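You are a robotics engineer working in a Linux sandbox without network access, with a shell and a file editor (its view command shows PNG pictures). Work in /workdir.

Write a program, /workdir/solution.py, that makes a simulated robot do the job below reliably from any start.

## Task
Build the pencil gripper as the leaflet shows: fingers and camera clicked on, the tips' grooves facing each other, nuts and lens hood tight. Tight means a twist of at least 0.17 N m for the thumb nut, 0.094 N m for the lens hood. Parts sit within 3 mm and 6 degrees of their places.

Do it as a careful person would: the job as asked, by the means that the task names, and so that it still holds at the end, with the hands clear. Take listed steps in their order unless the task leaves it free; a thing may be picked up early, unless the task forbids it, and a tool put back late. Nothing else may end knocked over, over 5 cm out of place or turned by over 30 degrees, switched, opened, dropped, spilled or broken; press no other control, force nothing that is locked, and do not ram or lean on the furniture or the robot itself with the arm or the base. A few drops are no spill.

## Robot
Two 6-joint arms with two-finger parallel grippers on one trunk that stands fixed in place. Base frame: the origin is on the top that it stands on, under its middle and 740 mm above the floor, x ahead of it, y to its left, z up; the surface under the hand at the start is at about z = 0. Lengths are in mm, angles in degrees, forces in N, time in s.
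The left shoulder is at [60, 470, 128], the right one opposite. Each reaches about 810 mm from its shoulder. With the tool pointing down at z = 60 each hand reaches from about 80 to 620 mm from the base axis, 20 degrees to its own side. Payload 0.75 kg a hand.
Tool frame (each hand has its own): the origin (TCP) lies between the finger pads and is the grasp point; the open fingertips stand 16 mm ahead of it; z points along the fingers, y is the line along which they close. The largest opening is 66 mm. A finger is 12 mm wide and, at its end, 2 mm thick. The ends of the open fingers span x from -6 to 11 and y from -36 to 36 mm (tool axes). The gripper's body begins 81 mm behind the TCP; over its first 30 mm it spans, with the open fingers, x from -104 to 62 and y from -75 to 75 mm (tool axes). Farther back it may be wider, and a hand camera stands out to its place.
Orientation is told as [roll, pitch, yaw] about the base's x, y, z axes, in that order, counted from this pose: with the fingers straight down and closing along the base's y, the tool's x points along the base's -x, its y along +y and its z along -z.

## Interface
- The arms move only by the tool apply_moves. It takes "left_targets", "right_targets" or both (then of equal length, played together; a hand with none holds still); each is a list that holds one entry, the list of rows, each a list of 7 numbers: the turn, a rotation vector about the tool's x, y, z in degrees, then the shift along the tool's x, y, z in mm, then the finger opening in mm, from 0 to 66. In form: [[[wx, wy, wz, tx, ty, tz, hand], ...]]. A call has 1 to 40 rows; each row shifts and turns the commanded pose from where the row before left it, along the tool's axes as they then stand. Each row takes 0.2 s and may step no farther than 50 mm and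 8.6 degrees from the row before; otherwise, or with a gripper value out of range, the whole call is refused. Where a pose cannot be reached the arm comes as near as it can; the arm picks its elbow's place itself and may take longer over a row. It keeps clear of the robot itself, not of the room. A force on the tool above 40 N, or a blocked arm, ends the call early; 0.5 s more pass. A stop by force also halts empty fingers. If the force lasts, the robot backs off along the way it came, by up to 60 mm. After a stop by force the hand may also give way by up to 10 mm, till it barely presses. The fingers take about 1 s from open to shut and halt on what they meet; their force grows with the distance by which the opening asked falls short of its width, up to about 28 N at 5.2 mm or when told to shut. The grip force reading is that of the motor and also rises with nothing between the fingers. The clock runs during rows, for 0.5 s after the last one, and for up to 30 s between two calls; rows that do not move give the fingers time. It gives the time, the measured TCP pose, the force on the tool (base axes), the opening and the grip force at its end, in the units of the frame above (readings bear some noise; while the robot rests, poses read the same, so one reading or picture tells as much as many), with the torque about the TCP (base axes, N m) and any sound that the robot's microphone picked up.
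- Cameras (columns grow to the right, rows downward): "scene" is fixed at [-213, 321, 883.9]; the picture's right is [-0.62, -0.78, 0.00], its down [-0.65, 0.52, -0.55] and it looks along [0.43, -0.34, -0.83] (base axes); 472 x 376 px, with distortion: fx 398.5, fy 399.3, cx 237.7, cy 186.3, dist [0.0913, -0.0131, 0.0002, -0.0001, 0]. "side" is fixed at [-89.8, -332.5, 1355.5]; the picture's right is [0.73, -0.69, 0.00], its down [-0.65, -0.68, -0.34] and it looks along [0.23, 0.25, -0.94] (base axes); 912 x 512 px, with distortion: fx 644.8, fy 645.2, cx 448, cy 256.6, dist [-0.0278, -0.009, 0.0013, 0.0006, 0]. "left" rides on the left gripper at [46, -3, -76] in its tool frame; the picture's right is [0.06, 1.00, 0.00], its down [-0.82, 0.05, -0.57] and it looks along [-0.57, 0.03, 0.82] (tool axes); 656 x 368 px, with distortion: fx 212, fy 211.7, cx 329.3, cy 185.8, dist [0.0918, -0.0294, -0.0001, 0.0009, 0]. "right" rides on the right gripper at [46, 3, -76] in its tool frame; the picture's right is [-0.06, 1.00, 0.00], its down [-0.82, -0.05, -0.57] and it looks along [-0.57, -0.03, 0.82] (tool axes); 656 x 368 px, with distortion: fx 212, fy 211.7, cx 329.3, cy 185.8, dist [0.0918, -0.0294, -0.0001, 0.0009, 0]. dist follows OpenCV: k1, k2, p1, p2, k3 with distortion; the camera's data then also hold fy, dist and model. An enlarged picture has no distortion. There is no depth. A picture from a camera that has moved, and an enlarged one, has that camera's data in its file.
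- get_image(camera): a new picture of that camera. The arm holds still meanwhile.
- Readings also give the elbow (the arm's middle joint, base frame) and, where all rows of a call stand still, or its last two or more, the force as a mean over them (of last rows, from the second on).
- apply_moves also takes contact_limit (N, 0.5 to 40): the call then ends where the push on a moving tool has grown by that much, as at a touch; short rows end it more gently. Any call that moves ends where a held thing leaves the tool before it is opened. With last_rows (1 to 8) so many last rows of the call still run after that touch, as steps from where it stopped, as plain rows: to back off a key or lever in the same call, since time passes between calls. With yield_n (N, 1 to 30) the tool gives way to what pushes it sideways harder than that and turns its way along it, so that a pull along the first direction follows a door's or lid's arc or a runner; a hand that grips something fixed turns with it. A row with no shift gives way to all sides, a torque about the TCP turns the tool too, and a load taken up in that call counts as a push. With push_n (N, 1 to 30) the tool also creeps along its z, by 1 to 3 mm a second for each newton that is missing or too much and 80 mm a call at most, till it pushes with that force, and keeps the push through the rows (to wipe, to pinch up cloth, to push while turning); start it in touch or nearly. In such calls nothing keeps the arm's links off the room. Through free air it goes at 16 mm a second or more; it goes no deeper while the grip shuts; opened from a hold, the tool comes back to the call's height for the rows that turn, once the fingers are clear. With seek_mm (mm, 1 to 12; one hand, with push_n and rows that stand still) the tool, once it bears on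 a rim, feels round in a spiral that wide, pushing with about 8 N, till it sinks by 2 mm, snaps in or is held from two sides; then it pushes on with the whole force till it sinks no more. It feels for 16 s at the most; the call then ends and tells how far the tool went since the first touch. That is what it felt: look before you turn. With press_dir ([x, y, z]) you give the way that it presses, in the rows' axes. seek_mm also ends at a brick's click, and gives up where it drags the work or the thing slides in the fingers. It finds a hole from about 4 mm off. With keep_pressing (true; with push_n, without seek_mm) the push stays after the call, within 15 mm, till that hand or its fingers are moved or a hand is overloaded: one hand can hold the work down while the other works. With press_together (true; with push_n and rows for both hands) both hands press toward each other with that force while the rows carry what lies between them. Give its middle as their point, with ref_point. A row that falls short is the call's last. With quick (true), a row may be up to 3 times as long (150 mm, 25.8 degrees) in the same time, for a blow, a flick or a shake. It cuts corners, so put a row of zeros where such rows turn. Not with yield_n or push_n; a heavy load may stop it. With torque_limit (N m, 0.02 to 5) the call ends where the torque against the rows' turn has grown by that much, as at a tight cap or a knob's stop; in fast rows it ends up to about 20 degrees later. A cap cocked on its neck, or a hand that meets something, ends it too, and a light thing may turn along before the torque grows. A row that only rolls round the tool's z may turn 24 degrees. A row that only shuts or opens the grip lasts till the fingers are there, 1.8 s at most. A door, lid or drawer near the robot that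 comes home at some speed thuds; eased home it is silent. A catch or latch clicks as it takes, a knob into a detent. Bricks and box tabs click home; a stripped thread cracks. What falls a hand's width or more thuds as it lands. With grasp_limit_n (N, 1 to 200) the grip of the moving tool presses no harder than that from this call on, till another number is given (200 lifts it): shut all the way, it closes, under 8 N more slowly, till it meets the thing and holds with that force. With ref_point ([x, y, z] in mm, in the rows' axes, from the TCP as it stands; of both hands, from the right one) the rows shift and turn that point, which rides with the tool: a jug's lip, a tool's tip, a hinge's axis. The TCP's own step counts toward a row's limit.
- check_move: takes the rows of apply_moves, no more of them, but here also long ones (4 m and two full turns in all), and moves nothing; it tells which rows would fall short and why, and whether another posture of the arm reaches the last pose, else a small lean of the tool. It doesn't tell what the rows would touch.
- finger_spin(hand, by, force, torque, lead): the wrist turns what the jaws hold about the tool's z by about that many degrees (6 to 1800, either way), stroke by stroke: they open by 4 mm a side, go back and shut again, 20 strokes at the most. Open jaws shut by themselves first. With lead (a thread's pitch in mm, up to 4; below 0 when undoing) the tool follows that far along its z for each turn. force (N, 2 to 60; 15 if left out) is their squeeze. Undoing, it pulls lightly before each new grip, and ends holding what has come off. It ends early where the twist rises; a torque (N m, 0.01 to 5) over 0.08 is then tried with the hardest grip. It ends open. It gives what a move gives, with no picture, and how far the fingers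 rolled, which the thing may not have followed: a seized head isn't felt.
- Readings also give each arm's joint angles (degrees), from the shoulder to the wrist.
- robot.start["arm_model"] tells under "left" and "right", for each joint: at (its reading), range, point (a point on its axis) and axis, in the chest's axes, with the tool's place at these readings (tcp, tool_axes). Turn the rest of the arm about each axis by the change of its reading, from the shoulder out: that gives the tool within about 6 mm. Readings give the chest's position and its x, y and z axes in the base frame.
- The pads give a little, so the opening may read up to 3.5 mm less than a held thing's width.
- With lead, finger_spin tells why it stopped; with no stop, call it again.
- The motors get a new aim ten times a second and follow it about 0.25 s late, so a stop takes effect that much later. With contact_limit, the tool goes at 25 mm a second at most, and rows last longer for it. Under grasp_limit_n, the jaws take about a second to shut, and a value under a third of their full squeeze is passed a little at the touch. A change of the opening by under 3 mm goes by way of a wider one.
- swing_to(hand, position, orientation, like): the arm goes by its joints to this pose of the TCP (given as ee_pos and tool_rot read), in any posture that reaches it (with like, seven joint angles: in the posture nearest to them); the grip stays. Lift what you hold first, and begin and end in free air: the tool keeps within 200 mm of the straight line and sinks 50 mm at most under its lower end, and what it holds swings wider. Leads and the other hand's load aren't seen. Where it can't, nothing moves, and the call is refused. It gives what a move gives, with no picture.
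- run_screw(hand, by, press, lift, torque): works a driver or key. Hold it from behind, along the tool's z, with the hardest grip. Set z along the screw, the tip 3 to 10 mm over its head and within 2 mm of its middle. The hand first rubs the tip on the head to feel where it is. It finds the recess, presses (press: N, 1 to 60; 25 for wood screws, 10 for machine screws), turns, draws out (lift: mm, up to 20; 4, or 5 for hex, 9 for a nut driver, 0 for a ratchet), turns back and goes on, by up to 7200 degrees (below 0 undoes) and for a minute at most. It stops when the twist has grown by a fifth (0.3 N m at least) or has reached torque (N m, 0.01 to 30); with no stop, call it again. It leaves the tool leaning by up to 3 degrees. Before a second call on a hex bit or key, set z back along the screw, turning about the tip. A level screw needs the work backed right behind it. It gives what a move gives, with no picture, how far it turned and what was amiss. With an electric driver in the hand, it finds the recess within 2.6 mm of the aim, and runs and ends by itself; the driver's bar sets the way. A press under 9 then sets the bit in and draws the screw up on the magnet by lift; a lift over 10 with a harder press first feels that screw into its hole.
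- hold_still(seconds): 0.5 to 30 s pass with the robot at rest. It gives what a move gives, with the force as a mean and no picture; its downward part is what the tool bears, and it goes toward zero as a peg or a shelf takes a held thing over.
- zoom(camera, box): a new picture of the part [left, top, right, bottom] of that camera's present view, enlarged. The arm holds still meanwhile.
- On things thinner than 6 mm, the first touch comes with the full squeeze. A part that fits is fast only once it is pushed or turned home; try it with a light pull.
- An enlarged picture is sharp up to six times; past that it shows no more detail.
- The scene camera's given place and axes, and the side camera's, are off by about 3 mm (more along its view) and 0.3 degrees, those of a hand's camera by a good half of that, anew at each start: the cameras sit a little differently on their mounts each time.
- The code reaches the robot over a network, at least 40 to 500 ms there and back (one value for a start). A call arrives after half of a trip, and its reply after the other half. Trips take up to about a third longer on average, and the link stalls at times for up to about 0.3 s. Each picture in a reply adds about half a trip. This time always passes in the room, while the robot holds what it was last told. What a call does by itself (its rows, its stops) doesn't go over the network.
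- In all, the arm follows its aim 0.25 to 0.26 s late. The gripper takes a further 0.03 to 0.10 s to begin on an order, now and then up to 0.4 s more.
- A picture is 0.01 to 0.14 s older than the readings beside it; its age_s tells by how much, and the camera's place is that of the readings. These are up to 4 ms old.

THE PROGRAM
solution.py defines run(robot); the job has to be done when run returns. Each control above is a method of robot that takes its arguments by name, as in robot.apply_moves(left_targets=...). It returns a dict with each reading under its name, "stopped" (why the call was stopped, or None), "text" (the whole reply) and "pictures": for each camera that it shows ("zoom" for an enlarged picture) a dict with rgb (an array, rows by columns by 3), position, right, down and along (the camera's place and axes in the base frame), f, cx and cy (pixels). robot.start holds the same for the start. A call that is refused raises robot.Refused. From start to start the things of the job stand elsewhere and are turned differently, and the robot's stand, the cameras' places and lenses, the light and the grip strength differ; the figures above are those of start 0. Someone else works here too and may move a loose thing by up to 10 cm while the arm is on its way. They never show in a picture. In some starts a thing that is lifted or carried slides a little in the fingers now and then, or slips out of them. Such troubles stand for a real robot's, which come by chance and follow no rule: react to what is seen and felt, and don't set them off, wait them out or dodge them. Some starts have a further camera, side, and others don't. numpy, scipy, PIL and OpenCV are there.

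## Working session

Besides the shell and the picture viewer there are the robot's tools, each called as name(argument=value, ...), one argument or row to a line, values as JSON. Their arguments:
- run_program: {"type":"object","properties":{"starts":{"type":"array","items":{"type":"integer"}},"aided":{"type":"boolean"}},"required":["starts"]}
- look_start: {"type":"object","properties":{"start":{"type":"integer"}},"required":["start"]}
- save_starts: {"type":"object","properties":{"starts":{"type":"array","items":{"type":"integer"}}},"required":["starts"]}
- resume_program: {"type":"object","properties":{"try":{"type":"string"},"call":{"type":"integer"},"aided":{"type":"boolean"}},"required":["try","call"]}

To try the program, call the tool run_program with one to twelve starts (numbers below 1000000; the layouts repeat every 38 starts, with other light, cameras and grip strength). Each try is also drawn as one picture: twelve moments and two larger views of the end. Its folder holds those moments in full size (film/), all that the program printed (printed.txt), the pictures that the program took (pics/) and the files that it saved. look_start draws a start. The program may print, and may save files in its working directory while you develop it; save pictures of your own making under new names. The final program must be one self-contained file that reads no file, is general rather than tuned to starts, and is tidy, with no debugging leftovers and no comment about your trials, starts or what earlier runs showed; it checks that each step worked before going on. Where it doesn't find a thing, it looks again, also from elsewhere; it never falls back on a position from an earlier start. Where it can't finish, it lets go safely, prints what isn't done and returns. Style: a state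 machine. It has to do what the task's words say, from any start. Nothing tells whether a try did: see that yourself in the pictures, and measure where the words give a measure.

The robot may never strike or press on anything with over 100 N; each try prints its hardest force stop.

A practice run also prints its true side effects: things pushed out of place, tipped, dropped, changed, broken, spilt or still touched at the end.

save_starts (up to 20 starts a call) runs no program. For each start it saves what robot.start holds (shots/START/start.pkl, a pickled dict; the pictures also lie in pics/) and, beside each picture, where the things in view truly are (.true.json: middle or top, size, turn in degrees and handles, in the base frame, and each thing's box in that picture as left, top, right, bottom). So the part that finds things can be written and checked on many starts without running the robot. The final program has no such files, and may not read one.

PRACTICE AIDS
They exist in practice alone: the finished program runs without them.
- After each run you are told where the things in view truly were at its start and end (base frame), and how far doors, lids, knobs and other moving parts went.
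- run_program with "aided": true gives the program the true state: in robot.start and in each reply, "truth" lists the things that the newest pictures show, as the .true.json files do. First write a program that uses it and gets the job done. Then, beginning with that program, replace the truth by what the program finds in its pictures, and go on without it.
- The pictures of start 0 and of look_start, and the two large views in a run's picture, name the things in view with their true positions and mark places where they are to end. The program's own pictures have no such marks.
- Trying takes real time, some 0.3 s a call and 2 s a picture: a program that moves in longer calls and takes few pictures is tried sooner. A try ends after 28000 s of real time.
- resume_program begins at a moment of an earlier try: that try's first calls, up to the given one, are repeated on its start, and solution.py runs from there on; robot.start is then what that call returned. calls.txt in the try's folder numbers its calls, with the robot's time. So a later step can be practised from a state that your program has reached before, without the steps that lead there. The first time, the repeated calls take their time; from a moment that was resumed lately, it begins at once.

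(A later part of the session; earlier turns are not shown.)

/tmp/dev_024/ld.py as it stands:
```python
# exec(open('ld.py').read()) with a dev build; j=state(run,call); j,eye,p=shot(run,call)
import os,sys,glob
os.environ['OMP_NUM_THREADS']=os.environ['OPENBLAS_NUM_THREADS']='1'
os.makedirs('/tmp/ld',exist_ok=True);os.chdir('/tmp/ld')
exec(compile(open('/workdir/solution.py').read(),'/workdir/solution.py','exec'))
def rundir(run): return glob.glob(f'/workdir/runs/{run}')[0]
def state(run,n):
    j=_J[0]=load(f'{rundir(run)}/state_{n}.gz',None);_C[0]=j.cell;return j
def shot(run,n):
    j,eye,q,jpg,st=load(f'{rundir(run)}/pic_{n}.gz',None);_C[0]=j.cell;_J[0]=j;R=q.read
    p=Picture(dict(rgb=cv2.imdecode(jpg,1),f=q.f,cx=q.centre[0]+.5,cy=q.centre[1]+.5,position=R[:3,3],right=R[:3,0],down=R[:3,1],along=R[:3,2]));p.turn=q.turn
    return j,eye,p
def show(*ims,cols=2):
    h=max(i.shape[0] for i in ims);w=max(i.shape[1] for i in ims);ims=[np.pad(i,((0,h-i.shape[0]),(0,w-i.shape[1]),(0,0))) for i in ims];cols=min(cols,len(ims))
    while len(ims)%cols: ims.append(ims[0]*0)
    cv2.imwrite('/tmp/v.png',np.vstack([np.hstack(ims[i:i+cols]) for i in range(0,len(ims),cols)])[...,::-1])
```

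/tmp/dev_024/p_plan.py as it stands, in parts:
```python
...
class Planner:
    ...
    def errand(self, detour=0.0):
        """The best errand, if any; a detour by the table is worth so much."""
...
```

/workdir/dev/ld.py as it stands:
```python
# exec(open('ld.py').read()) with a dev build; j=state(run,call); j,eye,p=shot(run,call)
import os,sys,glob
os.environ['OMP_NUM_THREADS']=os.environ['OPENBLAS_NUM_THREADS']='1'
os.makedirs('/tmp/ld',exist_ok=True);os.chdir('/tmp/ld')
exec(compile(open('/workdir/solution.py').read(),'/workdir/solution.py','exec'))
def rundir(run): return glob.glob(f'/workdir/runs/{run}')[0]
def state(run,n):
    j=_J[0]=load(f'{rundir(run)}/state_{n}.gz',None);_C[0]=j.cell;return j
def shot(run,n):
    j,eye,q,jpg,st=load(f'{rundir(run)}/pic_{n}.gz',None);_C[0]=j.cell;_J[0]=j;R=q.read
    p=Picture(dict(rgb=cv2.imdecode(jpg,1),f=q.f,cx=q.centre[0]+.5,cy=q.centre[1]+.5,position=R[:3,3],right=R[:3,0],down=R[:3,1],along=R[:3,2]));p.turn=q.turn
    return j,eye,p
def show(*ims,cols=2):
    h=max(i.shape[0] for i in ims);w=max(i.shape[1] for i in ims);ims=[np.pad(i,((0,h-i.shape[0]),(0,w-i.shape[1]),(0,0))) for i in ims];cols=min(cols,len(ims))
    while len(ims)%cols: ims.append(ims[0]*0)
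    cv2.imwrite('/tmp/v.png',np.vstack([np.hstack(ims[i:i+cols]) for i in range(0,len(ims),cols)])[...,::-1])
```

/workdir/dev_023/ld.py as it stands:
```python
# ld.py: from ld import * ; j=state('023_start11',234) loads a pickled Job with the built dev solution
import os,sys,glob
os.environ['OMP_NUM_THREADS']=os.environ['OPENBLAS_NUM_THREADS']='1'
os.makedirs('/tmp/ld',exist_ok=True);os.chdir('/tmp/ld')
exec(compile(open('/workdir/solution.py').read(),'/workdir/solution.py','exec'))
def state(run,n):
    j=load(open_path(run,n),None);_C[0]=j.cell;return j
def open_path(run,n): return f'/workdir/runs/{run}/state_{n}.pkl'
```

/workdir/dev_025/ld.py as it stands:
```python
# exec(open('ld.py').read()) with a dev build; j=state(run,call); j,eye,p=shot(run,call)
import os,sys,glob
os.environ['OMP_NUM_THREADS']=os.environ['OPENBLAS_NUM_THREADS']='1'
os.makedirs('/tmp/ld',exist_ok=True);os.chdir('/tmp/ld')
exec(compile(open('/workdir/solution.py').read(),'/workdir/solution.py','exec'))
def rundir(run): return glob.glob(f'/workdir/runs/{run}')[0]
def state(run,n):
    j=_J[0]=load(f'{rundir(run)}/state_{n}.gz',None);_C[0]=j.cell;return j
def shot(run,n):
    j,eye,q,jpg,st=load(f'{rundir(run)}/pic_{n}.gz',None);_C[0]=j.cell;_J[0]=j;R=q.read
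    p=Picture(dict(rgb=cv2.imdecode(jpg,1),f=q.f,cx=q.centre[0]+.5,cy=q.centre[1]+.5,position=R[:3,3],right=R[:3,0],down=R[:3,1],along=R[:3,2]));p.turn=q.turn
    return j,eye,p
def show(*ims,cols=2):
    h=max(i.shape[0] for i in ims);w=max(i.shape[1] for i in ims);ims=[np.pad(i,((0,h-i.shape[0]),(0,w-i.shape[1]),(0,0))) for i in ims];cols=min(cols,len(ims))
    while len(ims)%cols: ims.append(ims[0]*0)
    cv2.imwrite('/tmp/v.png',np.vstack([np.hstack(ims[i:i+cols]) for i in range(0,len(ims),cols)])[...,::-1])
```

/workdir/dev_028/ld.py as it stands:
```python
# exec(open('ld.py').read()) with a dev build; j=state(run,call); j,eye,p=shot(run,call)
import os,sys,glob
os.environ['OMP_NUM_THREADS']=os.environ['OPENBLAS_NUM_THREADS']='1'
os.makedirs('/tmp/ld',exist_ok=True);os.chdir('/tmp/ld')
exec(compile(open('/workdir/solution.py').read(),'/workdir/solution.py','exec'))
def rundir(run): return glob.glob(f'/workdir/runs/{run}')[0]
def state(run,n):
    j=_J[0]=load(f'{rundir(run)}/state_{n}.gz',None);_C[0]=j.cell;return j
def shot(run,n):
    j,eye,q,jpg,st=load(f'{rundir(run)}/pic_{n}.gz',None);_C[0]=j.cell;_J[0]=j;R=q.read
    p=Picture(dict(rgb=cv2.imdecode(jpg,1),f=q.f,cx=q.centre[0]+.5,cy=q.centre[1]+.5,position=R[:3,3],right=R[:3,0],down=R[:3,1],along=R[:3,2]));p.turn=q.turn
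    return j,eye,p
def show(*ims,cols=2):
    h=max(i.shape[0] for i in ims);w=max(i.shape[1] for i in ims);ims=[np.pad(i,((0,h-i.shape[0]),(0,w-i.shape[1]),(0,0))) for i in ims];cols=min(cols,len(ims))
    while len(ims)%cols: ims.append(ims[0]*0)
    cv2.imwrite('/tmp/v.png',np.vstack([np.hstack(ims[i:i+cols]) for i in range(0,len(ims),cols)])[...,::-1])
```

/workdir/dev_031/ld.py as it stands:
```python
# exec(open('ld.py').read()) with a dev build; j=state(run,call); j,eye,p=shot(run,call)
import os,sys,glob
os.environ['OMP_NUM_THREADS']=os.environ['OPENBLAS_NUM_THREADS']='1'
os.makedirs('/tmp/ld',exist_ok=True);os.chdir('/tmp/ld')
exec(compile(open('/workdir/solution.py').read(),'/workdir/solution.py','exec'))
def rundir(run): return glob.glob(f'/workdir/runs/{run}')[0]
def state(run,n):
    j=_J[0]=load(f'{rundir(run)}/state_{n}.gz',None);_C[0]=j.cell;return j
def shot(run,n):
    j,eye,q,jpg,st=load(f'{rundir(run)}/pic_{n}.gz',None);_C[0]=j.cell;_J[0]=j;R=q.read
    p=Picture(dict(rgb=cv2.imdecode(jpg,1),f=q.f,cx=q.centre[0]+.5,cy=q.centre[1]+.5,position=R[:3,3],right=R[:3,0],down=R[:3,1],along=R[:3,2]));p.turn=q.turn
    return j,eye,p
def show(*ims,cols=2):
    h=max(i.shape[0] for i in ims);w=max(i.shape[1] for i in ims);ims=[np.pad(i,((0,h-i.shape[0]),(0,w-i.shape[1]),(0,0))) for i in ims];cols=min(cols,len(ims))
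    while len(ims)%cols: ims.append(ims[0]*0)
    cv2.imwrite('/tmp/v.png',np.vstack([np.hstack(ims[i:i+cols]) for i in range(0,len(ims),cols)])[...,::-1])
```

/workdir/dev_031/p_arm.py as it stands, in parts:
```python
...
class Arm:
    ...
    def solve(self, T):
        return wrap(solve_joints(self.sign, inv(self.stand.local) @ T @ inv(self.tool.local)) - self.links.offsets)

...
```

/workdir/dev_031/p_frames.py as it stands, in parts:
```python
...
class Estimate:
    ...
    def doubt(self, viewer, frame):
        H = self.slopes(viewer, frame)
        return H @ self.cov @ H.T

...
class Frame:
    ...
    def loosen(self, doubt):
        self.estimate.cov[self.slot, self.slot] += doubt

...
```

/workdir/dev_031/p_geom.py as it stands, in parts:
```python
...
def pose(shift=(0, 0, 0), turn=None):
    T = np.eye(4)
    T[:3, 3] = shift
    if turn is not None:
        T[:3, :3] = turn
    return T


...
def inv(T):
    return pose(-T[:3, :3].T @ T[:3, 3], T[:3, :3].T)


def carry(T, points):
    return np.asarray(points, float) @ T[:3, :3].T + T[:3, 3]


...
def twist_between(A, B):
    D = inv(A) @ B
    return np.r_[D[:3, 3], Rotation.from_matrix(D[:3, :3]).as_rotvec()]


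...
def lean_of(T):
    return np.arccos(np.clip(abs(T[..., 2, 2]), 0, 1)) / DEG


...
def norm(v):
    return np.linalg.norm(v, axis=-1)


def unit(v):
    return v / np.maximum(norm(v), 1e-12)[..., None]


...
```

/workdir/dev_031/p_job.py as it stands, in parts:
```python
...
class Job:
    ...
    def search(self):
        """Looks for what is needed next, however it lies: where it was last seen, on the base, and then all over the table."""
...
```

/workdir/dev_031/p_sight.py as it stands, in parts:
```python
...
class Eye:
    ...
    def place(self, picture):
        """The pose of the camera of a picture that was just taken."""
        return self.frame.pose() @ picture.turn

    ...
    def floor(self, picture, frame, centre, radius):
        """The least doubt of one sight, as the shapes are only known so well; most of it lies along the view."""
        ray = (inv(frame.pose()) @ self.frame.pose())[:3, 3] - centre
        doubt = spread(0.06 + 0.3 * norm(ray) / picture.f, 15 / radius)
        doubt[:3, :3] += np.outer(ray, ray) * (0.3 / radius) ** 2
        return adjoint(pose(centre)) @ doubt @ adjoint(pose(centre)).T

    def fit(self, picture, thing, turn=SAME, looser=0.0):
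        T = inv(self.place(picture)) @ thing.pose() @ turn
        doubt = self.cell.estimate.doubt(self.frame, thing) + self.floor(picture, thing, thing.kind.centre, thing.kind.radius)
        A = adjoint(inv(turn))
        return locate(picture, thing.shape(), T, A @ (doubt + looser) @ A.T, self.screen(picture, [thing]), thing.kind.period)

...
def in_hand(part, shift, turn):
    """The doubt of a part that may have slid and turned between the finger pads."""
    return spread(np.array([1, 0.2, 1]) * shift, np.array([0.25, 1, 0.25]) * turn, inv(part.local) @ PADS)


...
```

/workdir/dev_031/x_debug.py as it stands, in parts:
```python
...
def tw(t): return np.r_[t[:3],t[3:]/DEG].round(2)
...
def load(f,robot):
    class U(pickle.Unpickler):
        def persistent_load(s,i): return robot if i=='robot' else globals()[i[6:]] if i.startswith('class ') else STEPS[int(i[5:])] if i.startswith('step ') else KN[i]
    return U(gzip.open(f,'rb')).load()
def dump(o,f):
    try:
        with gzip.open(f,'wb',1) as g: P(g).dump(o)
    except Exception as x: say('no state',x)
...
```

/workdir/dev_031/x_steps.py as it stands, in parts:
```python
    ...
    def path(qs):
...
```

View /tmp/v.png

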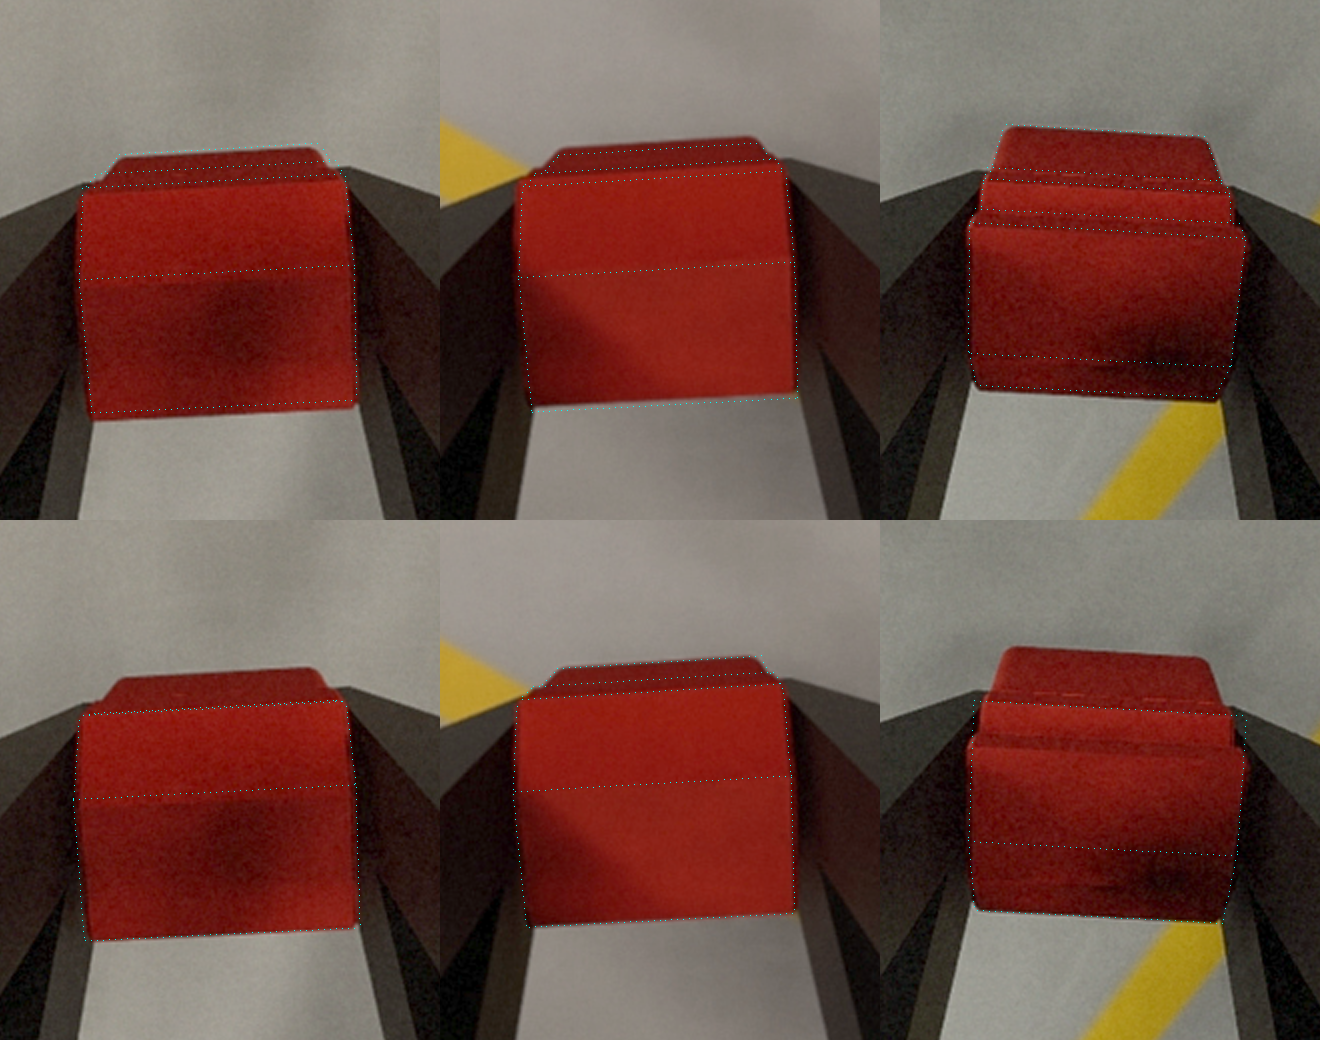

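```bash
cd /workdir/dev; cat > /tmp/b.py <<'E'
import re,glob,numpy as np
num=lambda s:np.array([float(x) for x in s.split()])
for f in sorted(glob.glob('/workdir/runs/02[58]_*/trace.txt')+glob.glob('/workdir/runs/031_*/trace.txt')):
    L=open(f).read().split('\n');held=None;pend=None;st=''
    for l in L:
        m=re.search(r'== (\w+) (\d+)',l)
        if m: st=m[1];k=m[2]
        m=re.search(r'plan \w+ (.*?) \[',l)
        if m: held=m[1]
        m=re.search(r'\[(\d+)\]\s+fit \w+ (.*?) q ([\d.]+) n (\d+) f (\d+) moved \[(.*?)\]',l)
        if m and m[2]==held and st in('review','carry','align'):
            t=num(m[6])
            if np.linalg.norm(t[:3])>1.9 or np.linalg.norm(t[3:])>3:
                print(f.split('/')[3][:11].replace('start',''),m[1],st,m[2].split()[-1],m[3],t.round(1).tolist());pend=1
        if pend and ('recover' in l and '==' in l): print('         ->',l.split(None,6)[-1][:60]);pend=None
        if pend and 'part vs seat' in l and st in('release','start_thread'): print('         -> end',re.search(r'seat \[(.*?)\]',l)[1].split()[:3]);pend=None
E
python /tmp/b.py | grep -A1 '^0\(28\|31\)' | grep -v '^--' | awk '/^0/{printf "\n%s",$0;next}{printf " %s",$0}' | tr -s ' '
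```

```text
028_17 146 carry ring 0.81 [1.3, 0.0, -0.1, 0.2, -8.5, 0.2] -> end ['-0.34', '-0.6', '-0.28']
028_17 229 carry guide 0.81 [1.0, 0.4, -2.9, -0.1, -4.4, -0.2] -> end ['-0.57', '-0.02', '0.74']
028_17 309 align jaw 0.68 [-2.1, -0.1, -2.5, 0.3, 5.9, -0.5] -> end ['-0.34', '-0.07', '0.01']
028_17 345 carry jaw 0.75 [-0.4, 0.0, -1.9, -0.0, 1.8, 0.1] -> end ['1.81', '0.24', '1.74']
028_17 852 align camera 0.60 [0.3, -0.1, -2.2, -0.2, -0.8, 0.3] -> end ['-0.05', '-0.12', '-0.43']
028_17 904 carry hood 0.65 [0.6, 0.1, -1.8, 1.6, 0.2, -0.4] -> end ['0.64', '-0.38', '2.21']
028_25 122 align motor 0.70 [3.3, 0.2, -3.4, 0.2, -2.6, 0.4] -> end ['1.39', '0.49', '1.34']
028_25 299 carry pinion 0.70 [0.6, 0.2, -7.1, 0.2, 1.6, -0.3] -> end ['-0.23', '0.93', '-0.24']
028_25 450 carry cover 0.79 [0.1, 0.0, -4.4, -0.2, 0.4, -0.0] -> end ['0.38', '0.2', '0.23']
028_29 87 carry board 0.84 [1.6, 0.2, -2.3, 0.6, -4.0, 0.3] -> end ['0.56', '0.38', '0.1']
028_29 223 carry shell 0.84 [-0.3, 0.1, -5.5, 0.1, -0.1, -0.1] -> end ['-1.26', '-0.41', '-0.08']
028_29 385 carry cover 0.85 [-0.8, 0.0, -5.8, 0.1, 0.3, -0.1] -> end ['-0.65', '-0.39', '-0.76']
028_29 545 carry nut 0.86 [0.8, -0.2, -2.1, 0.2, 0.6, -0.2] -> end ['0.67', '-0.02', '5.31']
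028_29 834 carry hood 0.70 [1.2, -0.1, -2.6, -1.0, -0.7, -0.3]
028_29 842 align hood 0.62 [-1.0, -0.0, 1.9, 0.6, 1.2, -3.4]
028_29 850 carry hood 0.67 [1.1, -0.0, -2.2, -0.9, -1.2, 0.1]
028_29 855 align hood 0.64 [-0.9, 0.1, 2.0, 0.8, 1.4, -5.0] -> end ['0.85', '0.03', '2.56']
028_30 627 carry nut 0.79 [1.8, -0.2, -1.3, -0.2, 0.3, 0.8] -> end ['-0.08', '0.15', '6.1']
028_31 85 review board 0.69 [-0.7, 0.1, 1.9, 0.4, -2.8, 0.7] -> end ['0.46', '0.13', '0.48']
028_31 251 review guide 0.84 [1.3, 0.0, 0.1, 0.0, -4.3, 0.2]
028_31 254 carry guide 0.46 [5.2, 0.9, -13.6, 2.3, -15.8, -0.1]
028_31 257 carry guide 0.82 [1.4, -0.4, 6.5, -2.0, -12.4, 0.0] -> end ['-0.4', '-0.4', '0.31']
028_31 345 review jaw 0.47 [1.2, 1.9, -20.4, 3.5, 47.7, -2.0] -> a part has left the hand
028_31 754 carry tip 0.74 [-0.1, 0.2, -3.1, 0.0, 0.1, -0.4] -> end ['-0.81', '-0.3', '-0.33']
028_31 849 carry camera 0.81 [0.1, 0.1, -3.6, 0.4, -1.6, 0.1] -> end ['0.5', '0.08', '0.05']
028_32 683 carry nut 0.85 [0.8, -0.4, -1.9, -0.5, 0.4, 0.1] -> end ['0.31', '0.22', '5.73']
028_32 1291 carry hood 0.67 [1.1, -0.1, -2.5, -0.3, -0.2, -0.5] -> end ['0.52', '-0.75', '2.75']
028_33 85 review board 0.63 [-1.3, 0.4, -0.0, 0.4, 3.3, 0.3]
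028_33 97 align board 0.55 [1.8, 0.0, 0.4, 0.2, -4.5, 0.2] -> end ['0.61', '0.25', '0.27']
028_34 152 carry ring 0.88 [-0.1, -0.0, -4.8, -0.2, -0.1, 0.0] -> end ['0.35', '-0.28', '-0.97']
028_34 293 carry jaw 0.76 [-1.5, 0.2, -1.5, 1.0, 3.6, -1.1] -> end ['-0.34', '0.35', '0.66']
028_34 740 review tip 0.68 [1.9, 0.7, -0.3, 1.8, -20.3, 0.2]
028_34 771 carry tip 0.78 [-2.7, 0.2, -1.9, -0.7, 4.5, 0.0]
028_34 774 carry tip 0.85 [2.3, 0.0, 0.3, 0.3, -4.7, -0.0] -> the grooved tip does not go in
028_34 898 review tip 0.62 [-5.1, -0.2, 6.6, 0.6, 26.3, 0.6] -> the grooved tip is not where it was
028_34 1045 review tip 0.70 [1.7, -0.8, -1.4, 0.5, -7.5, 1.3]
028_34 1106 review tip 0.54 [-4.5, -0.3, -1.6, -0.3, 0.8, 0.4]
028_34 1109 carry tip 0.55 [-0.3, 0.5, 0.2, 1.8, 0.9, 3.1] -> the grooved tip is not where it was
028_34 1192 review tip 0.64 [-8.3, -0.0, 9.5, 0.9, 45.5, 0.2] -> the grooved tip is not where it was
028_35 235 carry guide 0.84 [0.1, -0.2, -2.8, -0.2, -0.4, -0.1] -> end ['-0.52', '-0.27', '-0.38']
028_35 270 review pinion 0.77 [3.1, 0.2, -13.3, 0.8, -16.5, 6.4] -> a part has left the hand
028_35 386 carry jaw 0.71 [-1.2, -0.2, -1.0, -0.1, 3.2, 0.2] -> end ['1.53', '-0.7', '0.57']
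028_36 200 carry shell 0.76 [-0.9, 0.3, -4.8, 0.4, -0.6, 0.1] -> end ['-1.2', '-0.19', '-0.03']
028_36 545 carry nut 0.86 [-0.3, -0.2, -3.1, -0.1, 3.8, 0.1] -> end ['0.25', '0.51', '5.64']
028_37 272 review pinion 0.72 [0.6, 0.0, -3.0, 0.4, 1.3, 0.2] -> end ['0.93', '-0.23', '-0.53']
028_37 454 review bearing 0.66 [1.1, 0.1, -1.8, 0.7, -1.6, 1.4]
028_37 457 carry bearing 0.77 [-0.9, -0.2, 0.3, -0.3, 4.1, 0.2] -> end ['-0.44', '-0.74', '1.9']
028_37 491 carry nut 0.85 [1.0, 0.1, -2.3, 0.8, 0.3, -0.1]
028_37 495 align nut 0.62 [-0.8, -0.1, 1.8, -0.4, -0.1, 1.4] -> end ['1.11', '-0.28', '4.41']
028_37 850 carry hood 0.65 [1.3, -0.2, -2.6, -0.7, -0.4, 0.1]
028_37 852 align hood 0.59 [-0.8, 0.1, 1.8, 0.5, 0.6, 0.5] -> end ['0.4', '-0.32', '2.66']
031_18 444 carry nut 0.91 [0.9, -0.3, -1.9, -0.2, 0.3, 0.6] -> end ['0.48', '0.17', '5.36']
031_18 892 carry hood 0.70 [0.9, -0.0, -1.8, -0.7, -0.2, 0.2] -> end ['0.87', '0.11', '2.47']
031_32 687 carry nut 0.83 [0.9, -0.1, -2.2, 0.2, 0.2, 0.1] -> end ['0.91', '0.16', '5.11']
031_32 865 review tip 0.70 [1.7, -0.1, 2.4, -0.0, -5.6, 0.1] -> end ['-1.11', '-1.44', '1.7']
031_32 952 carry post 0.79 [-0.5, 0.5, 2.6, 0.7, -0.8, 0.2] -> end ['-0.9', '-0.17', '1.44']
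031_32 1023 carry hood 0.64 [1.3, 0.0, -2.5, 1.1, -0.9, -0.2]
031_32 1030 align hood 0.57 [-0.8, -0.0, 1.7, -0.8, 0.7, -0.9] -> end ['-0.19', '-0.44', '2.48']
031_34 728 review tip 0.75 [3.0, -0.1, 2.7, -0.0, -6.8, -0.1] -> the grooved tip does not go in
031_40 565 carry nut 0.86 [1.2, 0.0, -2.1, 0.6, 0.1, 0.6] -> end ['0.2', '-0.55', '5.19']
031_40 839 carry post 0.69 [-1.4, -0.9, 4.6, -0.7, -1.4, -1.6]
031_40 843 carry post 0.73 [1.2, 0.8, -4.3, 0.8, 1.6, 1.6] -> end ['-0.13', '0.37', '0.3']
031_40 902 carry hood 0.62 [1.1, 0.1, -2.3, -0.1, -0.3, 0.1] -> end ['0.24', '-0.23', '2.48']
031_42 156 carry ring 0.90 [1.1, -0.1, 0.1, -0.5, -9.6, 0.1] -> end ['-0.77', '-0.39', '0.34']
031_45 238 carry guide 0.76 [-0.2, -0.2, -5.8, -0.9, 0.3, -0.0] -> end ['0.32', '0.44', '-0.72']
031_45 807 carry post 0.71 [-1.0, -0.4, 3.6, -0.4, -0.9, -2.2]
031_45 811 carry post 0.67 [1.0, 0.5, -3.3, 0.5, 1.0, 2.1] -> end ['-0.79', '-0.26', '0.91']
031_45 881 carry hood 0.67 [1.0, 0.2, -2.4, 0.6, -0.7, -0.3] -> end ['0.2', '-0.06', '1.4']
031_46 150 review motor 0.68 [4.0, -1.2, -4.3, -1.9, -5.4, -0.6]
031_46 154 carry motor 0.78 [-3.7, 1.2, 3.6, 1.6, 6.2, 0.2] -> end ['-0.13', '0.55', '-0.4']
031_46 294 carry guide 0.83 [-0.3, -0.3, -6.3, -0.8, 0.0, -0.1] -> end ['-0.49', '-0.47', '-0.14']
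031_47 249 carry shell 0.84 [-0.2, 0.2, -5.0, 0.1, 0.4, -0.2] -> end ['-0.23', '0.07', '0.47']
031_47 540 review nut 0.53 [0.7, 0.8, 0.2, -22.2, 14.7, 6.0] -> end ['-0.06', '-0.37', '5.96']
031_49 812 align post 0.75 [-0.8, -0.1, 1.9, -0.2, -0.1, 0.2] -> end ['-0.56', '-0.19', '0.98']
031_57 542 carry nut 0.89 [1.8, -0.1, -1.4, 0.3, -0.2, -0.2] -> end ['0.22', '0.04', '5.']
031_59 599 review nut 0.66 [-1.4, -0.4, -0.6, -1.0, 3.4, 0.2] -> end ['0.12', '-0.29', '5.7']
```

```bash
cd /workdir/dev; cat > /tmp/c.py <<'E'
exec(open('/workdir/dev/ld.py').read())
import re,pickle
out=[]
for d in sorted(glob.glob('/workdir/runs/031_start*'))[int(sys.argv[1])::2]:
    run=os.path.basename(d)
    for n in sorted(int(re.search(r'pic_(\d+)',f)[1]) for f in glob.glob(d+'/pic_*.gz')):
        try: j,eye,p=shot(run,n)
        except Exception as x: continue
        if not(j.errand and j.errand.part.held and j.errand.part.parent is eye.arm.tool): continue
        part=j.errand.part
        part.loosen(in_hand(part,.15,.4))
        T0=inv(eye.place(p))@part.pose()
        D=j.cell.estimate.doubt(eye.frame,part)+eye.floor(p,part,part.kind.centre,part.kind.radius)
        f=eye.fit(p,part);t=twist_between(T0,f.T)
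        c0,c1=carry(T0,part.kind.centre),carry(f.T,part.kind.centre);r=unit(c0)
        out.append((run[9:],n,part.kind.name.split()[-1],p.f,f.quality,np.sqrt(t@np.linalg.solve(D,t)),(c1-c0)@r,norm((c1-c0)-r*((c1-c0)@r)),tw(t),lean_of(j.errand.hold.tool)))
pickle.dump(out,open('/tmp/held%s.pkl'%sys.argv[1],'wb'))
E
(python /tmp/c.py 0 & python /tmp/c.py 1; wait); python - <<'E'
import pickle,numpy as np
o=pickle.load(open('/tmp/held0.pkl','rb'))+pickle.load(open('/tmp/held1.pkl','rb'))
print(len(o),np.percentile([x[5] for x in o],[50,90,95,98,99]),np.percentile([x[7] for x in o],[50,90,95,98,99]))
for x in sorted(o,key=lambda x:-x[5]):
    if x[5]>4 or np.hypot(x[6],x[7])>2: print(x[0],x[1],x[2],'f %.0f q %.2f maha %.1f along %.1f lat %.1f'%x[3:8],x[8].round(1).tolist())
for k in sorted({x[2] for x in o}):
    print(k,*['%s along %.2f+-%.2f'%(n,np.median([x[6] for x in o if x[2]==k and lo<x[3]<hi] or [0]),np.std([x[6] for x in o if x[2]==k and lo<x[3]<hi] or [0])) for n,lo,hi in(('plain',0,250),('mid',250,450),('zoom',450,2000))])
E
```

```text
939 [0.96961815 1.7625449  2.15648664 3.01112633 3.70612731] [0.14051951 0.39821289 0.52446012 0.75255786 0.90892347]
47 249 shell f 212 q 0.82 maha 10.6 along 3.8 lat 2.8 [-0.2, 0.2, -4.7, -0.0, 0.4, -0.1]
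45 238 guide f 212 q 0.72 maha 10.2 along 4.3 lat 2.4 [-0.4, -0.4, -4.9, -0.3, 0.8, 0.2]
46 294 guide f 212 q 0.79 maha 10.1 along 5.8 lat 1.2 [-0.2, -0.2, -5.9, -0.3, 0.2, -0.0]
34 728 tip f 623 q 0.75 maha 6.4 along -2.3 lat 1.7 [3.0, -0.0, 2.6, 0.1, -6.7, -0.0]
42 156 ring f 212 q 0.44 maha 6.1 along 2.5 lat 0.9 [1.2, -0.5, -2.4, -0.2, -1.3, -1.0]
32 865 tip f 626 q 0.70 maha 4.5 along -2.2 lat 0.6 [1.6, 0.0, 2.4, 0.2, -5.6, 0.1]
46 150 motor f 442 q 0.70 maha 4.2 along 3.4 lat 0.6 [1.8, -0.4, -3.2, 0.0, -1.2, -0.3]
47 930 tip f 356 q 0.80 maha 4.0 along -0.2 lat 0.8 [0.0, -0.4, 0.7, -0.2, 0.8, 0.1]
40 843 post f 536 q 0.72 maha 3.8 along 4.6 lat 0.5 [1.1, 0.8, -4.2, 0.7, 1.5, 1.4]
57 542 nut f 212 q 0.87 maha 3.6 along 1.9 lat 0.9 [1.6, -0.1, -1.3, 0.5, 0.4, 0.1]
45 811 post f 525 q 0.65 maha 3.1 along 3.3 lat 0.3 [1.0, 0.5, -3.0, 0.5, 0.9, 1.9]
40 839 post f 212 q 0.66 maha 3.0 along -3.0 lat 0.4 [-0.9, -0.5, 2.8, -0.3, -0.6, 0.2]
45 807 post f 212 q 0.69 maha 2.4 along -2.7 lat 0.3 [-0.7, 0.0, 2.5, 0.1, -0.4, -0.3]
32 952 post f 212 q 0.78 maha 2.0 along -2.0 lat 0.3 [-0.4, -0.1, 2.0, -0.0, -0.5, 0.1]
49 812 post f 604 q 0.75 maha 1.8 along -2.0 lat 0.2 [-0.7, -0.1, 1.9, -0.2, -0.0, 0.2]
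45 881 hood f 212 q 0.66 maha 1.8 along 2.3 lat 0.2 [0.9, 0.2, -2.2, 1.0, -0.5, -0.0]
32 687 nut f 212 q 0.83 maha 1.6 along 2.3 lat 0.1 [0.9, -0.1, -2.1, 0.2, 0.2, -0.1]
40 902 hood f 212 q 0.63 maha 1.5 along 2.4 lat 0.2 [1.0, 0.1, -2.2, -0.1, -0.3, 0.0]
40 565 nut f 212 q 0.82 maha 1.5 along 2.4 lat 0.1 [1.2, -0.0, -2.0, 0.3, 0.2, 0.1]
32 1023 hood f 212 q 0.63 maha 1.5 along 2.5 lat 0.1 [1.1, -0.0, -2.2, 0.1, -0.7, -0.0]
18 444 nut f 212 q 0.90 maha 1.5 along 2.2 lat 0.1 [1.0, -0.2, -2.0, 0.1, 0.1, 0.1]
bearing plain along 0.00+-0.00 mid along 0.47+-0.40 zoom along 0.38+-0.52
board plain along 0.00+-0.00 mid along -0.03+-0.35 zoom along -0.30+-0.38
camera plain along -0.16+-0.52 mid along 0.00+-0.00 zoom along -0.59+-0.61
cover plain along -0.07+-0.21 mid along -0.01+-0.00 zoom along 0.00+-0.00
finger plain along -0.02+-0.41 mid along -0.54+-0.38 zoom along -0.58+-0.54
guide plain along -0.04+-1.10 mid along 0.00+-0.00 zoom along 0.00+-0.00
hood plain along 1.33+-0.69 mid along -0.66+-0.00 zoom along -0.17+-0.59
jaw plain along -0.20+-0.33 mid along -0.25+-0.31 zoom along -0.32+-0.22
motor plain along 0.71+-0.63 mid along -0.02+-0.77 zoom along 0.11+-0.73
nut plain along 1.23+-0.56 mid along -0.51+-0.00 zoom along -0.02+-0.50
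pinion plain along 0.48+-0.52 mid along 0.00+-0.00 zoom along -0.11+-0.40
post plain along -0.59+-1.00 mid along 0.00+-0.00 zoom along -0.64+-1.27
ring plain along -0.09+-0.53 mid along 0.03+-0.00 zoom along 0.00+-0.00
shell plain along 0.02+-0.61 mid along 0.00+-0.00 zoom along 0.00+-0.00
tip plain along -0.02+-0.55 mid along 0.00+-0.44 zoom along -0.51+-0.47
```

```bash
cd /workdir/dev; sed -n '/^class Shape/,$p' p_geom.py
```

```text
class Shape:
    """Flat faces, which hide what lies behind them, and the edges between them, which show in pictures."""

    def __init__(self, sides, owner, planes, tints, edges):
        self.sides = sides      # the faces' borders: start, end
        self.owner = owner      # the face of each side
        self.planes = planes    # for each face: a point and the normal
        self.tints = tints      # for each face: the name of its colour
        self.edges = edges      # start, end, the two faces' normals, (rounding, weight, 0)

    def __add__(self, other):
        return Shape(np.r_[self.sides, other.sides], np.r_[self.owner, other.owner + len(self.planes)],
                     np.r_[self.planes, other.planes], np.r_[self.tints, other.tints], np.r_[self.edges, other.edges])

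    def __radd__(self, zero):
        return self

    def placed(self, T):
        R = T[:3, :3].T
        planes = np.stack([carry(T, self.planes[:, 0]), self.planes[:, 1] @ R], 1)
        edges = np.concatenate([carry(T, self.edges[:, :2]), self.edges[:, 2:4] @ R, self.edges[:, 4:]], 1)
        return Shape(carry(T, self.sides), self.owner, planes, self.tints, edges)

    def corners(self):
        return self.sides[:, 0]

    def cast(self, rays):
        """Depth and face first met by the rays (x, y, 1) from the origin."""
        depth, face = np.full(len(rays), np.inf), np.full(len(rays), -1)
        offset = (self.planes[:, 0] * self.planes[:, 1]).sum(1)
        usable = offset < 0
        usable[self.owner[self.sides[:, 0, 2] < 3]] = False
        sides, owner = self.sides[usable[self.owner]], self.owner[usable[self.owner]]
        a, b = (sides[:, k, :2] / sides[:, k, 2:] for k in (0, 1))
        order = np.argsort(rays[:, 1])
        first, last = np.sort(np.searchsorted(rays[order, 1], np.c_[a[:, 1], b[:, 1]]), axis=1).T
        count = last - first
        s = np.repeat(np.arange(len(a)), count)
        r = order[np.arange(len(s)) - np.repeat(np.cumsum(count) - count - first, count)]
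        crossed = a[s, 0] + (rays[r, 1] - a[s, 1]) * (b[s, 0] - a[s, 0]) / (b[s, 1] - a[s, 1]) > rays[r, 0]
        pairs, times = np.unique(r[crossed] * len(offset) + owner[s[crossed]], return_counts=True)
        r, f = np.divmod(pairs[times % 2 == 1], len(offset))
        z = offset[f] / ((rays[r] * self.planes[f, 1, :2]).sum(1) + self.planes[f, 1, 2])
        far_first = np.argsort(-z)
        depth[r[far_first]], face[r[far_first]] = z[far_first], f[far_first]
        return depth, face


def solid(rings, tint, holes=(), pockets=(), rounding=0.0, weight=1.0, foot=1.0, top=1.0):
    """A body through anticlockwise rings, with holes through it and pockets in its top.
    foot and top weigh the edges of its first and last ring."""
    sides, owner, planes, edges = [], [], [], []

    def face(loops, normal):
        for loop in loops:
            sides.append(np.stack([loop, np.roll(loop, -1, 0)], 1))
            owner.append(np.full(len(loop), len(planes)))
        planes.append([loops[0][0], normal])

    def edge(a, b, n1, n2, share):
        edges.append(np.stack([a, b, n1, n2, np.tile([rounding, weight * share, 0], (len(a), 1))], 1))

    def wall(wall_rings, sign, below):
        for low, high in zip(wall_rings, wall_rings[1:]):
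            low2, high2 = np.roll(low, -1, 0), np.roll(high, -1, 0)
            normals = sign * unit(np.cross(high2 - low, high - low2))
            for quad, normal in zip(np.stack([low, low2, high2, high], 1), normals):
                face([quad], normal)
            edge(low, low2, np.broadcast_to(below, low.shape), normals, foot if low is wall_rings[0] else 1)
            edge(low, high, np.roll(normals, 1, 0), normals, 1)
            below = normals
        edge(high, high2, normals, np.broadcast_to(up, low.shape), top)

    up = unit(np.cross(rings[-1], np.roll(rings[-1], -1, 0)).sum(0))
    face([rings[0]] + [h[0] for h in holes], -up)
    face([rings[-1]] + [h[-1] for h in (*holes, *pockets)], up)
    wall(rings, 1, -up)
    for hole in holes:
        wall(hole, -1, -up)
    for pocket in pockets:
        face([pocket[0]], up)
        wall(pocket, -1, up)
    edges = np.concatenate(edges)
    return Shape(np.concatenate(sides), np.concatenate(owner), np.array(planes),
                 np.array([tint] * len(planes), dtype='U8'), edges[edges[:, 4, 1] > 0])


# ---------------------------------------------------------------- pictures and edge fitting

class Picture:
    """An undistorted picture with its camera's pose as read."""

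    def __init__(self, data):
        self.f, self.centre = data['f'], np.array([data['cx'], data['cy']]) - PIXEL_ORIGIN
        axes = np.array([data['right'], data['down'], data['along']]).T
        self.read = pose(data['position'], Rotation.from_matrix(axes).as_matrix())
        self.rgb = np.ascontiguousarray(data['rgb'])
        self.size = np.array(self.rgb.shape[1::-1])
        if 'dist' in data:
            lens = np.array([[self.f, 0, self.centre[0]], [0, data['fy'], self.centre[1]], [0, 0, 1]])
            ideal = np.array([[self.f, 0, self.centre[0]], [0, self.f, self.centre[1]], [0, 0, 1]])
            grid = cv2.initUndistortRectifyMap(lens, np.array(data['dist'], float), None, ideal, tuple(self.size), cv2.CV_32FC1)
            self.rgb = cv2.remap(self.rgb, *grid, cv2.INTER_CUBIC, borderMode=cv2.BORDER_REPLICATE)
        self.tone = cv2.GaussianBlur(np.sqrt(self.rgb.astype(np.float32) + 6), (0, 0), 0.7)
        self.maps, self.table, self.heed = {}, None, np.ones((1, 1), np.float32)

    def heeding(self, heed):
        """The same picture, whose edges count only so much from place to place."""
        other = copy.copy(self)
        other.maps, other.heed = {}, heed.astype(np.float32)
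        return other

    def project(self, points):
        return points[..., :2] / np.maximum(points[..., 2:], 1e-3) * self.f + self.centre

    def rays(self, pixels):
        return (pixels - self.centre) / self.f

    def inside(self, pixels, margin=0):
        return ((pixels >= margin) & (pixels <= self.size - 1 - margin)).all(-1)

    def sample(self, pixels, image=None):
        grid = pixels.reshape(len(pixels), -1, 2).astype(np.float32)
        values = cv2.remap(self.tone if image is None else image, grid, None, cv2.INTER_LINEAR,
                           borderMode=cv2.BORDER_REPLICATE)
        return values.reshape(pixels.shape[:-1] + (-1,))

    def coarse(self):
        return cv2.resize(self.rgb, tuple(self.size // COARSE), interpolation=cv2.INTER_AREA)

    def edge_maps(self, shrink):
        """How much each place of the shrunk picture looks like an edge, for eight directions."""
        if shrink not in self.maps:
            tone = cv2.resize(self.tone, None, fx=1 / shrink, fy=1 / shrink, interpolation=cv2.INTER_AREA)
            gx, gy = cv2.Scharr(tone, -1, 1, 0) / 32, cv2.Scharr(tone, -1, 0, 1) / 32
            xx, xy, yy = (gx * gx).sum(2), (gx * gy).sum(2), (gy * gy).sum(2)
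            energy = xx + yy
            strength = energy / (energy + 0.03 * shrink) * cv2.resize(self.heed, energy.shape[::-1], interpolation=cv2.INTER_AREA)
            maps = []
            for t in np.arange(8) * np.pi / 8:
                c, s = float(np.cos(t)), float(np.sin(t))
                maps.append(strength * ((c * c * xx + 2 * c * s * xy + s * s * yy) / (energy + 1e-6)) ** 6)
            maps = np.array([cv2.GaussianBlur(cv2.dilate(m, np.ones((3, 3))), (0, 0), 0.8) for m in maps])
            self.maps[shrink] = np.pad(maps - 0.5 * maps.mean(0), ((0, 0), (1, 1), (1, 1)), constant_values=0.15)
        return self.maps[shrink]


PIXEL_ORIGIN, COARSE = 0.5, 3


def outline(shape, T, picture, screen=None, spacing=6.0, margin=3):
    """Points on the edges of the shape that show when it lies at T before the camera and behind the screen:
    their places and directions in the shape's axes, and their weights."""
    seen = shape.placed(T)
    a, b, n1, n2, extra = seen.edges.transpose(1, 0, 2)
    front1, front2 = (n1 * a).sum(1) < 0, (n2 * a).sum(1) < 0
    bend = (n1 * n2).sum(1)
    rim = front1 != front2
    shown = (rim | (front1 & front2 & (bend < 0.87))) & (np.minimum(a[:, 2], b[:, 2]) > 10)
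    length = norm(picture.project(a) - picture.project(b)) * shown
    ends = np.cumsum(length)
    marks = np.arange(spacing / 2, ends[-1] if len(ends) else 0, spacing)
    e = np.searchsorted(ends, marks)
    t = (ends[e] - marks) / length[e]
    points = a[e] + (b - a)[e] * t[:, None]
    pixels = picture.project(points)
    keep = picture.inside(pixels, margin)
    e, points, pixels = e[keep], points[keep], pixels[keep]
    keep = seen.cast(picture.rays(pixels))[0] > points[:, 2] - 0.15
    if screen is not None and len(e):
        around = pixels[:, None] + [[2, 2], [-2, 2], [2, -2], [-2, -2]]
        nearest = screen.cast(picture.rays(around.reshape(-1, 2)))[0].reshape(-1, 4).min(1)
        keep &= nearest > points[:, 2] - 1.0 - 8 * points[:, 2] / picture.f
    e, points = e[keep], points[keep]
    along, middle = unit(b - a)[e], unit(n1 + n2)[e]
    graze = unit(np.cross(along, points))
    graze *= np.sign((graze * middle).sum(1))[:, None]
    inward = middle * np.sqrt(2 / np.maximum(1 + bend[e], 0.2))[:, None]
    points = points + extra[e, :1] * (np.where(rim[e, None], graze, middle) - inward)
    return carry(inv(T), points), along @ T[:3, :3], extra[e, 1] * np.where(rim[e], 1.0, 0.6)


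def edge_normals(picture, T, points, along):
    pixels = picture.project(carry(T, points))
    tangent = unit(picture.project(carry(T, points + 0.01 * along)) - pixels)
    return pixels, tangent[:, ::-1] * (1, -1)


def edge_slopes(picture, T, points, normals):
    """How far each point moves across its edge in the picture for each component of a twist of T."""
    P = carry(T, points)
    d = np.c_[normals, -(normals * P[:, :2]).sum(1) / P[:, 2]] * (picture.f / P[:, 2:]) @ T[:3, :3]
    return np.c_[d, np.cross(points, d)]


def edges_across(picture, pixels, normals, reach):
    """The steps of colour along each normal: their distances in pixels and how clear they are."""
    steps = np.arange(-reach - 2, reach + 3)
    tangent = normals[:, ::-1] * (1, -1)
    grid = (pixels[:, None, None] + normals[:, None, None] * steps[None, :, None, None]
            + tangent[:, None, None] * np.array([-2.0, 0, 2])[None, None, :, None])
    profile = picture.sample(grid).mean(2)
    slope = norm(profile[:, 2:] - profile[:, :-2]) / 2
    before, here, after = slope[:, :-2], slope[:, 1:-1], slope[:, 2:]
    peak = (here > before) & (here >= after)
    offset = steps[2:-2] + 0.5 * (before - after) / np.minimum(before - 2 * here + after, -1e-6) * peak
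    clear = peak * here ** 4 / (here ** 4 + 0.14 ** 4) * np.minimum(1, 0.6 + 0.5 * here)
    return offset, clear


class Fit:
    """A fitted pose, the information that the pictures hold on it, the share of its edges that they show,
    and the length of these edges in pixels. A fit with more edges to show is worth more."""

    def __init__(self, T, info, pull, quality, length):
        self.T, self.info, self.pull, self.quality, self.length = T, info, pull, quality, length
        self.worth = (quality - 0.3) * np.sqrt(length)


def refine(picture, shape, T, expected, doubt, screen, reach, spacing):
    """Fits the pose T of a shape before the camera to the picture's edges, held to the expected pose by its doubt."""
    hold = np.linalg.inv(doubt)
    for far, blurs in ((reach, reach / np.array([2, 3, 4, 6])), (4, (1.6, 1.2, 0.9)), (3, (0.8, 0.7))):
        points, along, weight = outline(shape, T, picture, screen, spacing)
        if len(points) < 8:
            return Fit(T, np.zeros((6, 6)), np.zeros(6), 0.0, 0.0)
        pixels, normals = edge_normals(picture, T, points, along)
        J, (offset, clear) = edge_slopes(picture, T, points, normals), edges_across(picture, pixels, normals, far)
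        worth = weight / (0.5 ** 2 * max(3.0, len(J) / 40))
        pulled, x = twist_between(T, expected), np.zeros(6)
        for blur in np.repeat(blurs, 2):
            match = clear * np.exp(-0.5 * ((offset - (J @ x)[:, None]) / blur) ** 2)
            total = match.sum(1)
            aim = (match * offset).sum(1) / (total + 1e-9)
            w = worth * total / (total + 0.15) * min(1, (1.2 / blur) ** 2)
            info = J.T @ (J * w[:, None])
            x = np.linalg.solve(info + hold, J.T @ (w * aim) + hold @ pulled)
        T = twisted(T, x)
    near = (clear * np.exp(-0.5 * ((offset - (J @ x)[:, None]) / 1.0) ** 2)).max(1)
    return Fit(T, info, J.T @ (w * (aim - J @ x)), float(near @ weight / weight.sum()), len(J) * spacing)


@functools.lru_cache(2)
def evidence(picture, seen, screen=None):
    """Points on the edges of a shape in the camera's axes: their depths, pixels, normals and weights, and how well they show."""
    points, along, weight = outline(seen, SAME, picture, screen, 3)
    pixels, normals = edge_normals(picture, SAME, points, along)
    offset, clear = edges_across(picture, pixels, normals, 3) if len(points) else np.zeros((2, 0, 1))
    return points[:, 2], pixels, normals, weight, weight * (clear * np.exp(-0.5 * offset ** 2)).max(1)


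def proof(picture, seen, screen):
    """The share of a shape's edges that show, but for those that the screen explains as well.
    Edges of the screen that show where the shape should hide them count against it."""
    depth, known_pixels, known_normals, _, known_shown = evidence(picture, screen)
    _, pixels, normals, weight, shown = evidence(picture, seen, screen)
    distances = cdist(pixels, known_pixels)
    new = ~((distances < 3.5) & (abs(normals @ known_normals.T) > 0.9)).any(1)
    hidden = (seen.cast(picture.rays(known_pixels))[0] < depth - 1) & (distances > 5).all(0)
    return max(0.0, (shown[new].sum() - 0.7 * known_shown[hidden].sum()) / (0.85 * weight[new].sum() + 0.15 * weight.sum() + 1e-9))


def slide(picture, shape, T, radius, screen=None, shrink=3, count=2, spins=(0.0,)):
    """The best shifts of the shape's outline within the picture, up to radius pixels,
    and spins of it about its origin, as (score, shift, spin)."""
    points, along, weight = outline(shape, T, picture, screen, 2.5 * shrink, -radius)
    if len(points) < 8:
        return []
    pixels, normals = (each @ (1, 1j) for each in edge_normals(picture, T, points, along))
    r, middle, turns = int(radius / shrink) + 1, picture.project(T[:3, 3]) @ (1, 1j), np.exp(1j * np.array(spins))[:, None]
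    bins, pixels = np.round(np.angle(normals * turns) * 8 / np.pi).astype(int) % 8, middle + (pixels - middle) * turns
    us, vs = (np.round((each + 0.5) / shrink - 0.5).astype(int) + 1 for each in (pixels.real, pixels.imag))
    columns, rows = (np.arange(each.min() - r, each.max() + r + 1) for each in (us, vs))
    maps = picture.edge_maps(shrink).take(rows, 1, mode='clip').take(columns, 2, mode='clip')
    windows = np.lib.stride_tricks.sliding_window_view(maps, (2 * r + 1, 2 * r + 1), (1, 2))
    score = sum(float(w) * windows[k, v, u] for k, v, u, w in zip(bins.T, vs.T - vs.min(), us.T - us.min(), weight / weight.sum()))
    score = score.reshape(-1, 2 * r + 1)
    vs, us = np.nonzero(score >= cv2.dilate(score, np.ones((5, 5))))
    return [(float(score[vs[i], us[i]]), np.array([us[i] - r, vs[i] % (2 * r + 1) - r]) * float(shrink), spins[vs[i] // (2 * r + 1)])
            for i in np.argsort(-score[vs, us])[:count]]


def shifted_in_view(picture, T, shift):
    """The pose before the camera whose origin lies so many pixels aside at the same distance."""
    ray = np.r_[picture.rays(picture.project(T[:3, 3]) + shift), 1]
    return pose(unit(ray) * norm(T[:3, 3]) - T[:3, 3]) @ T
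```

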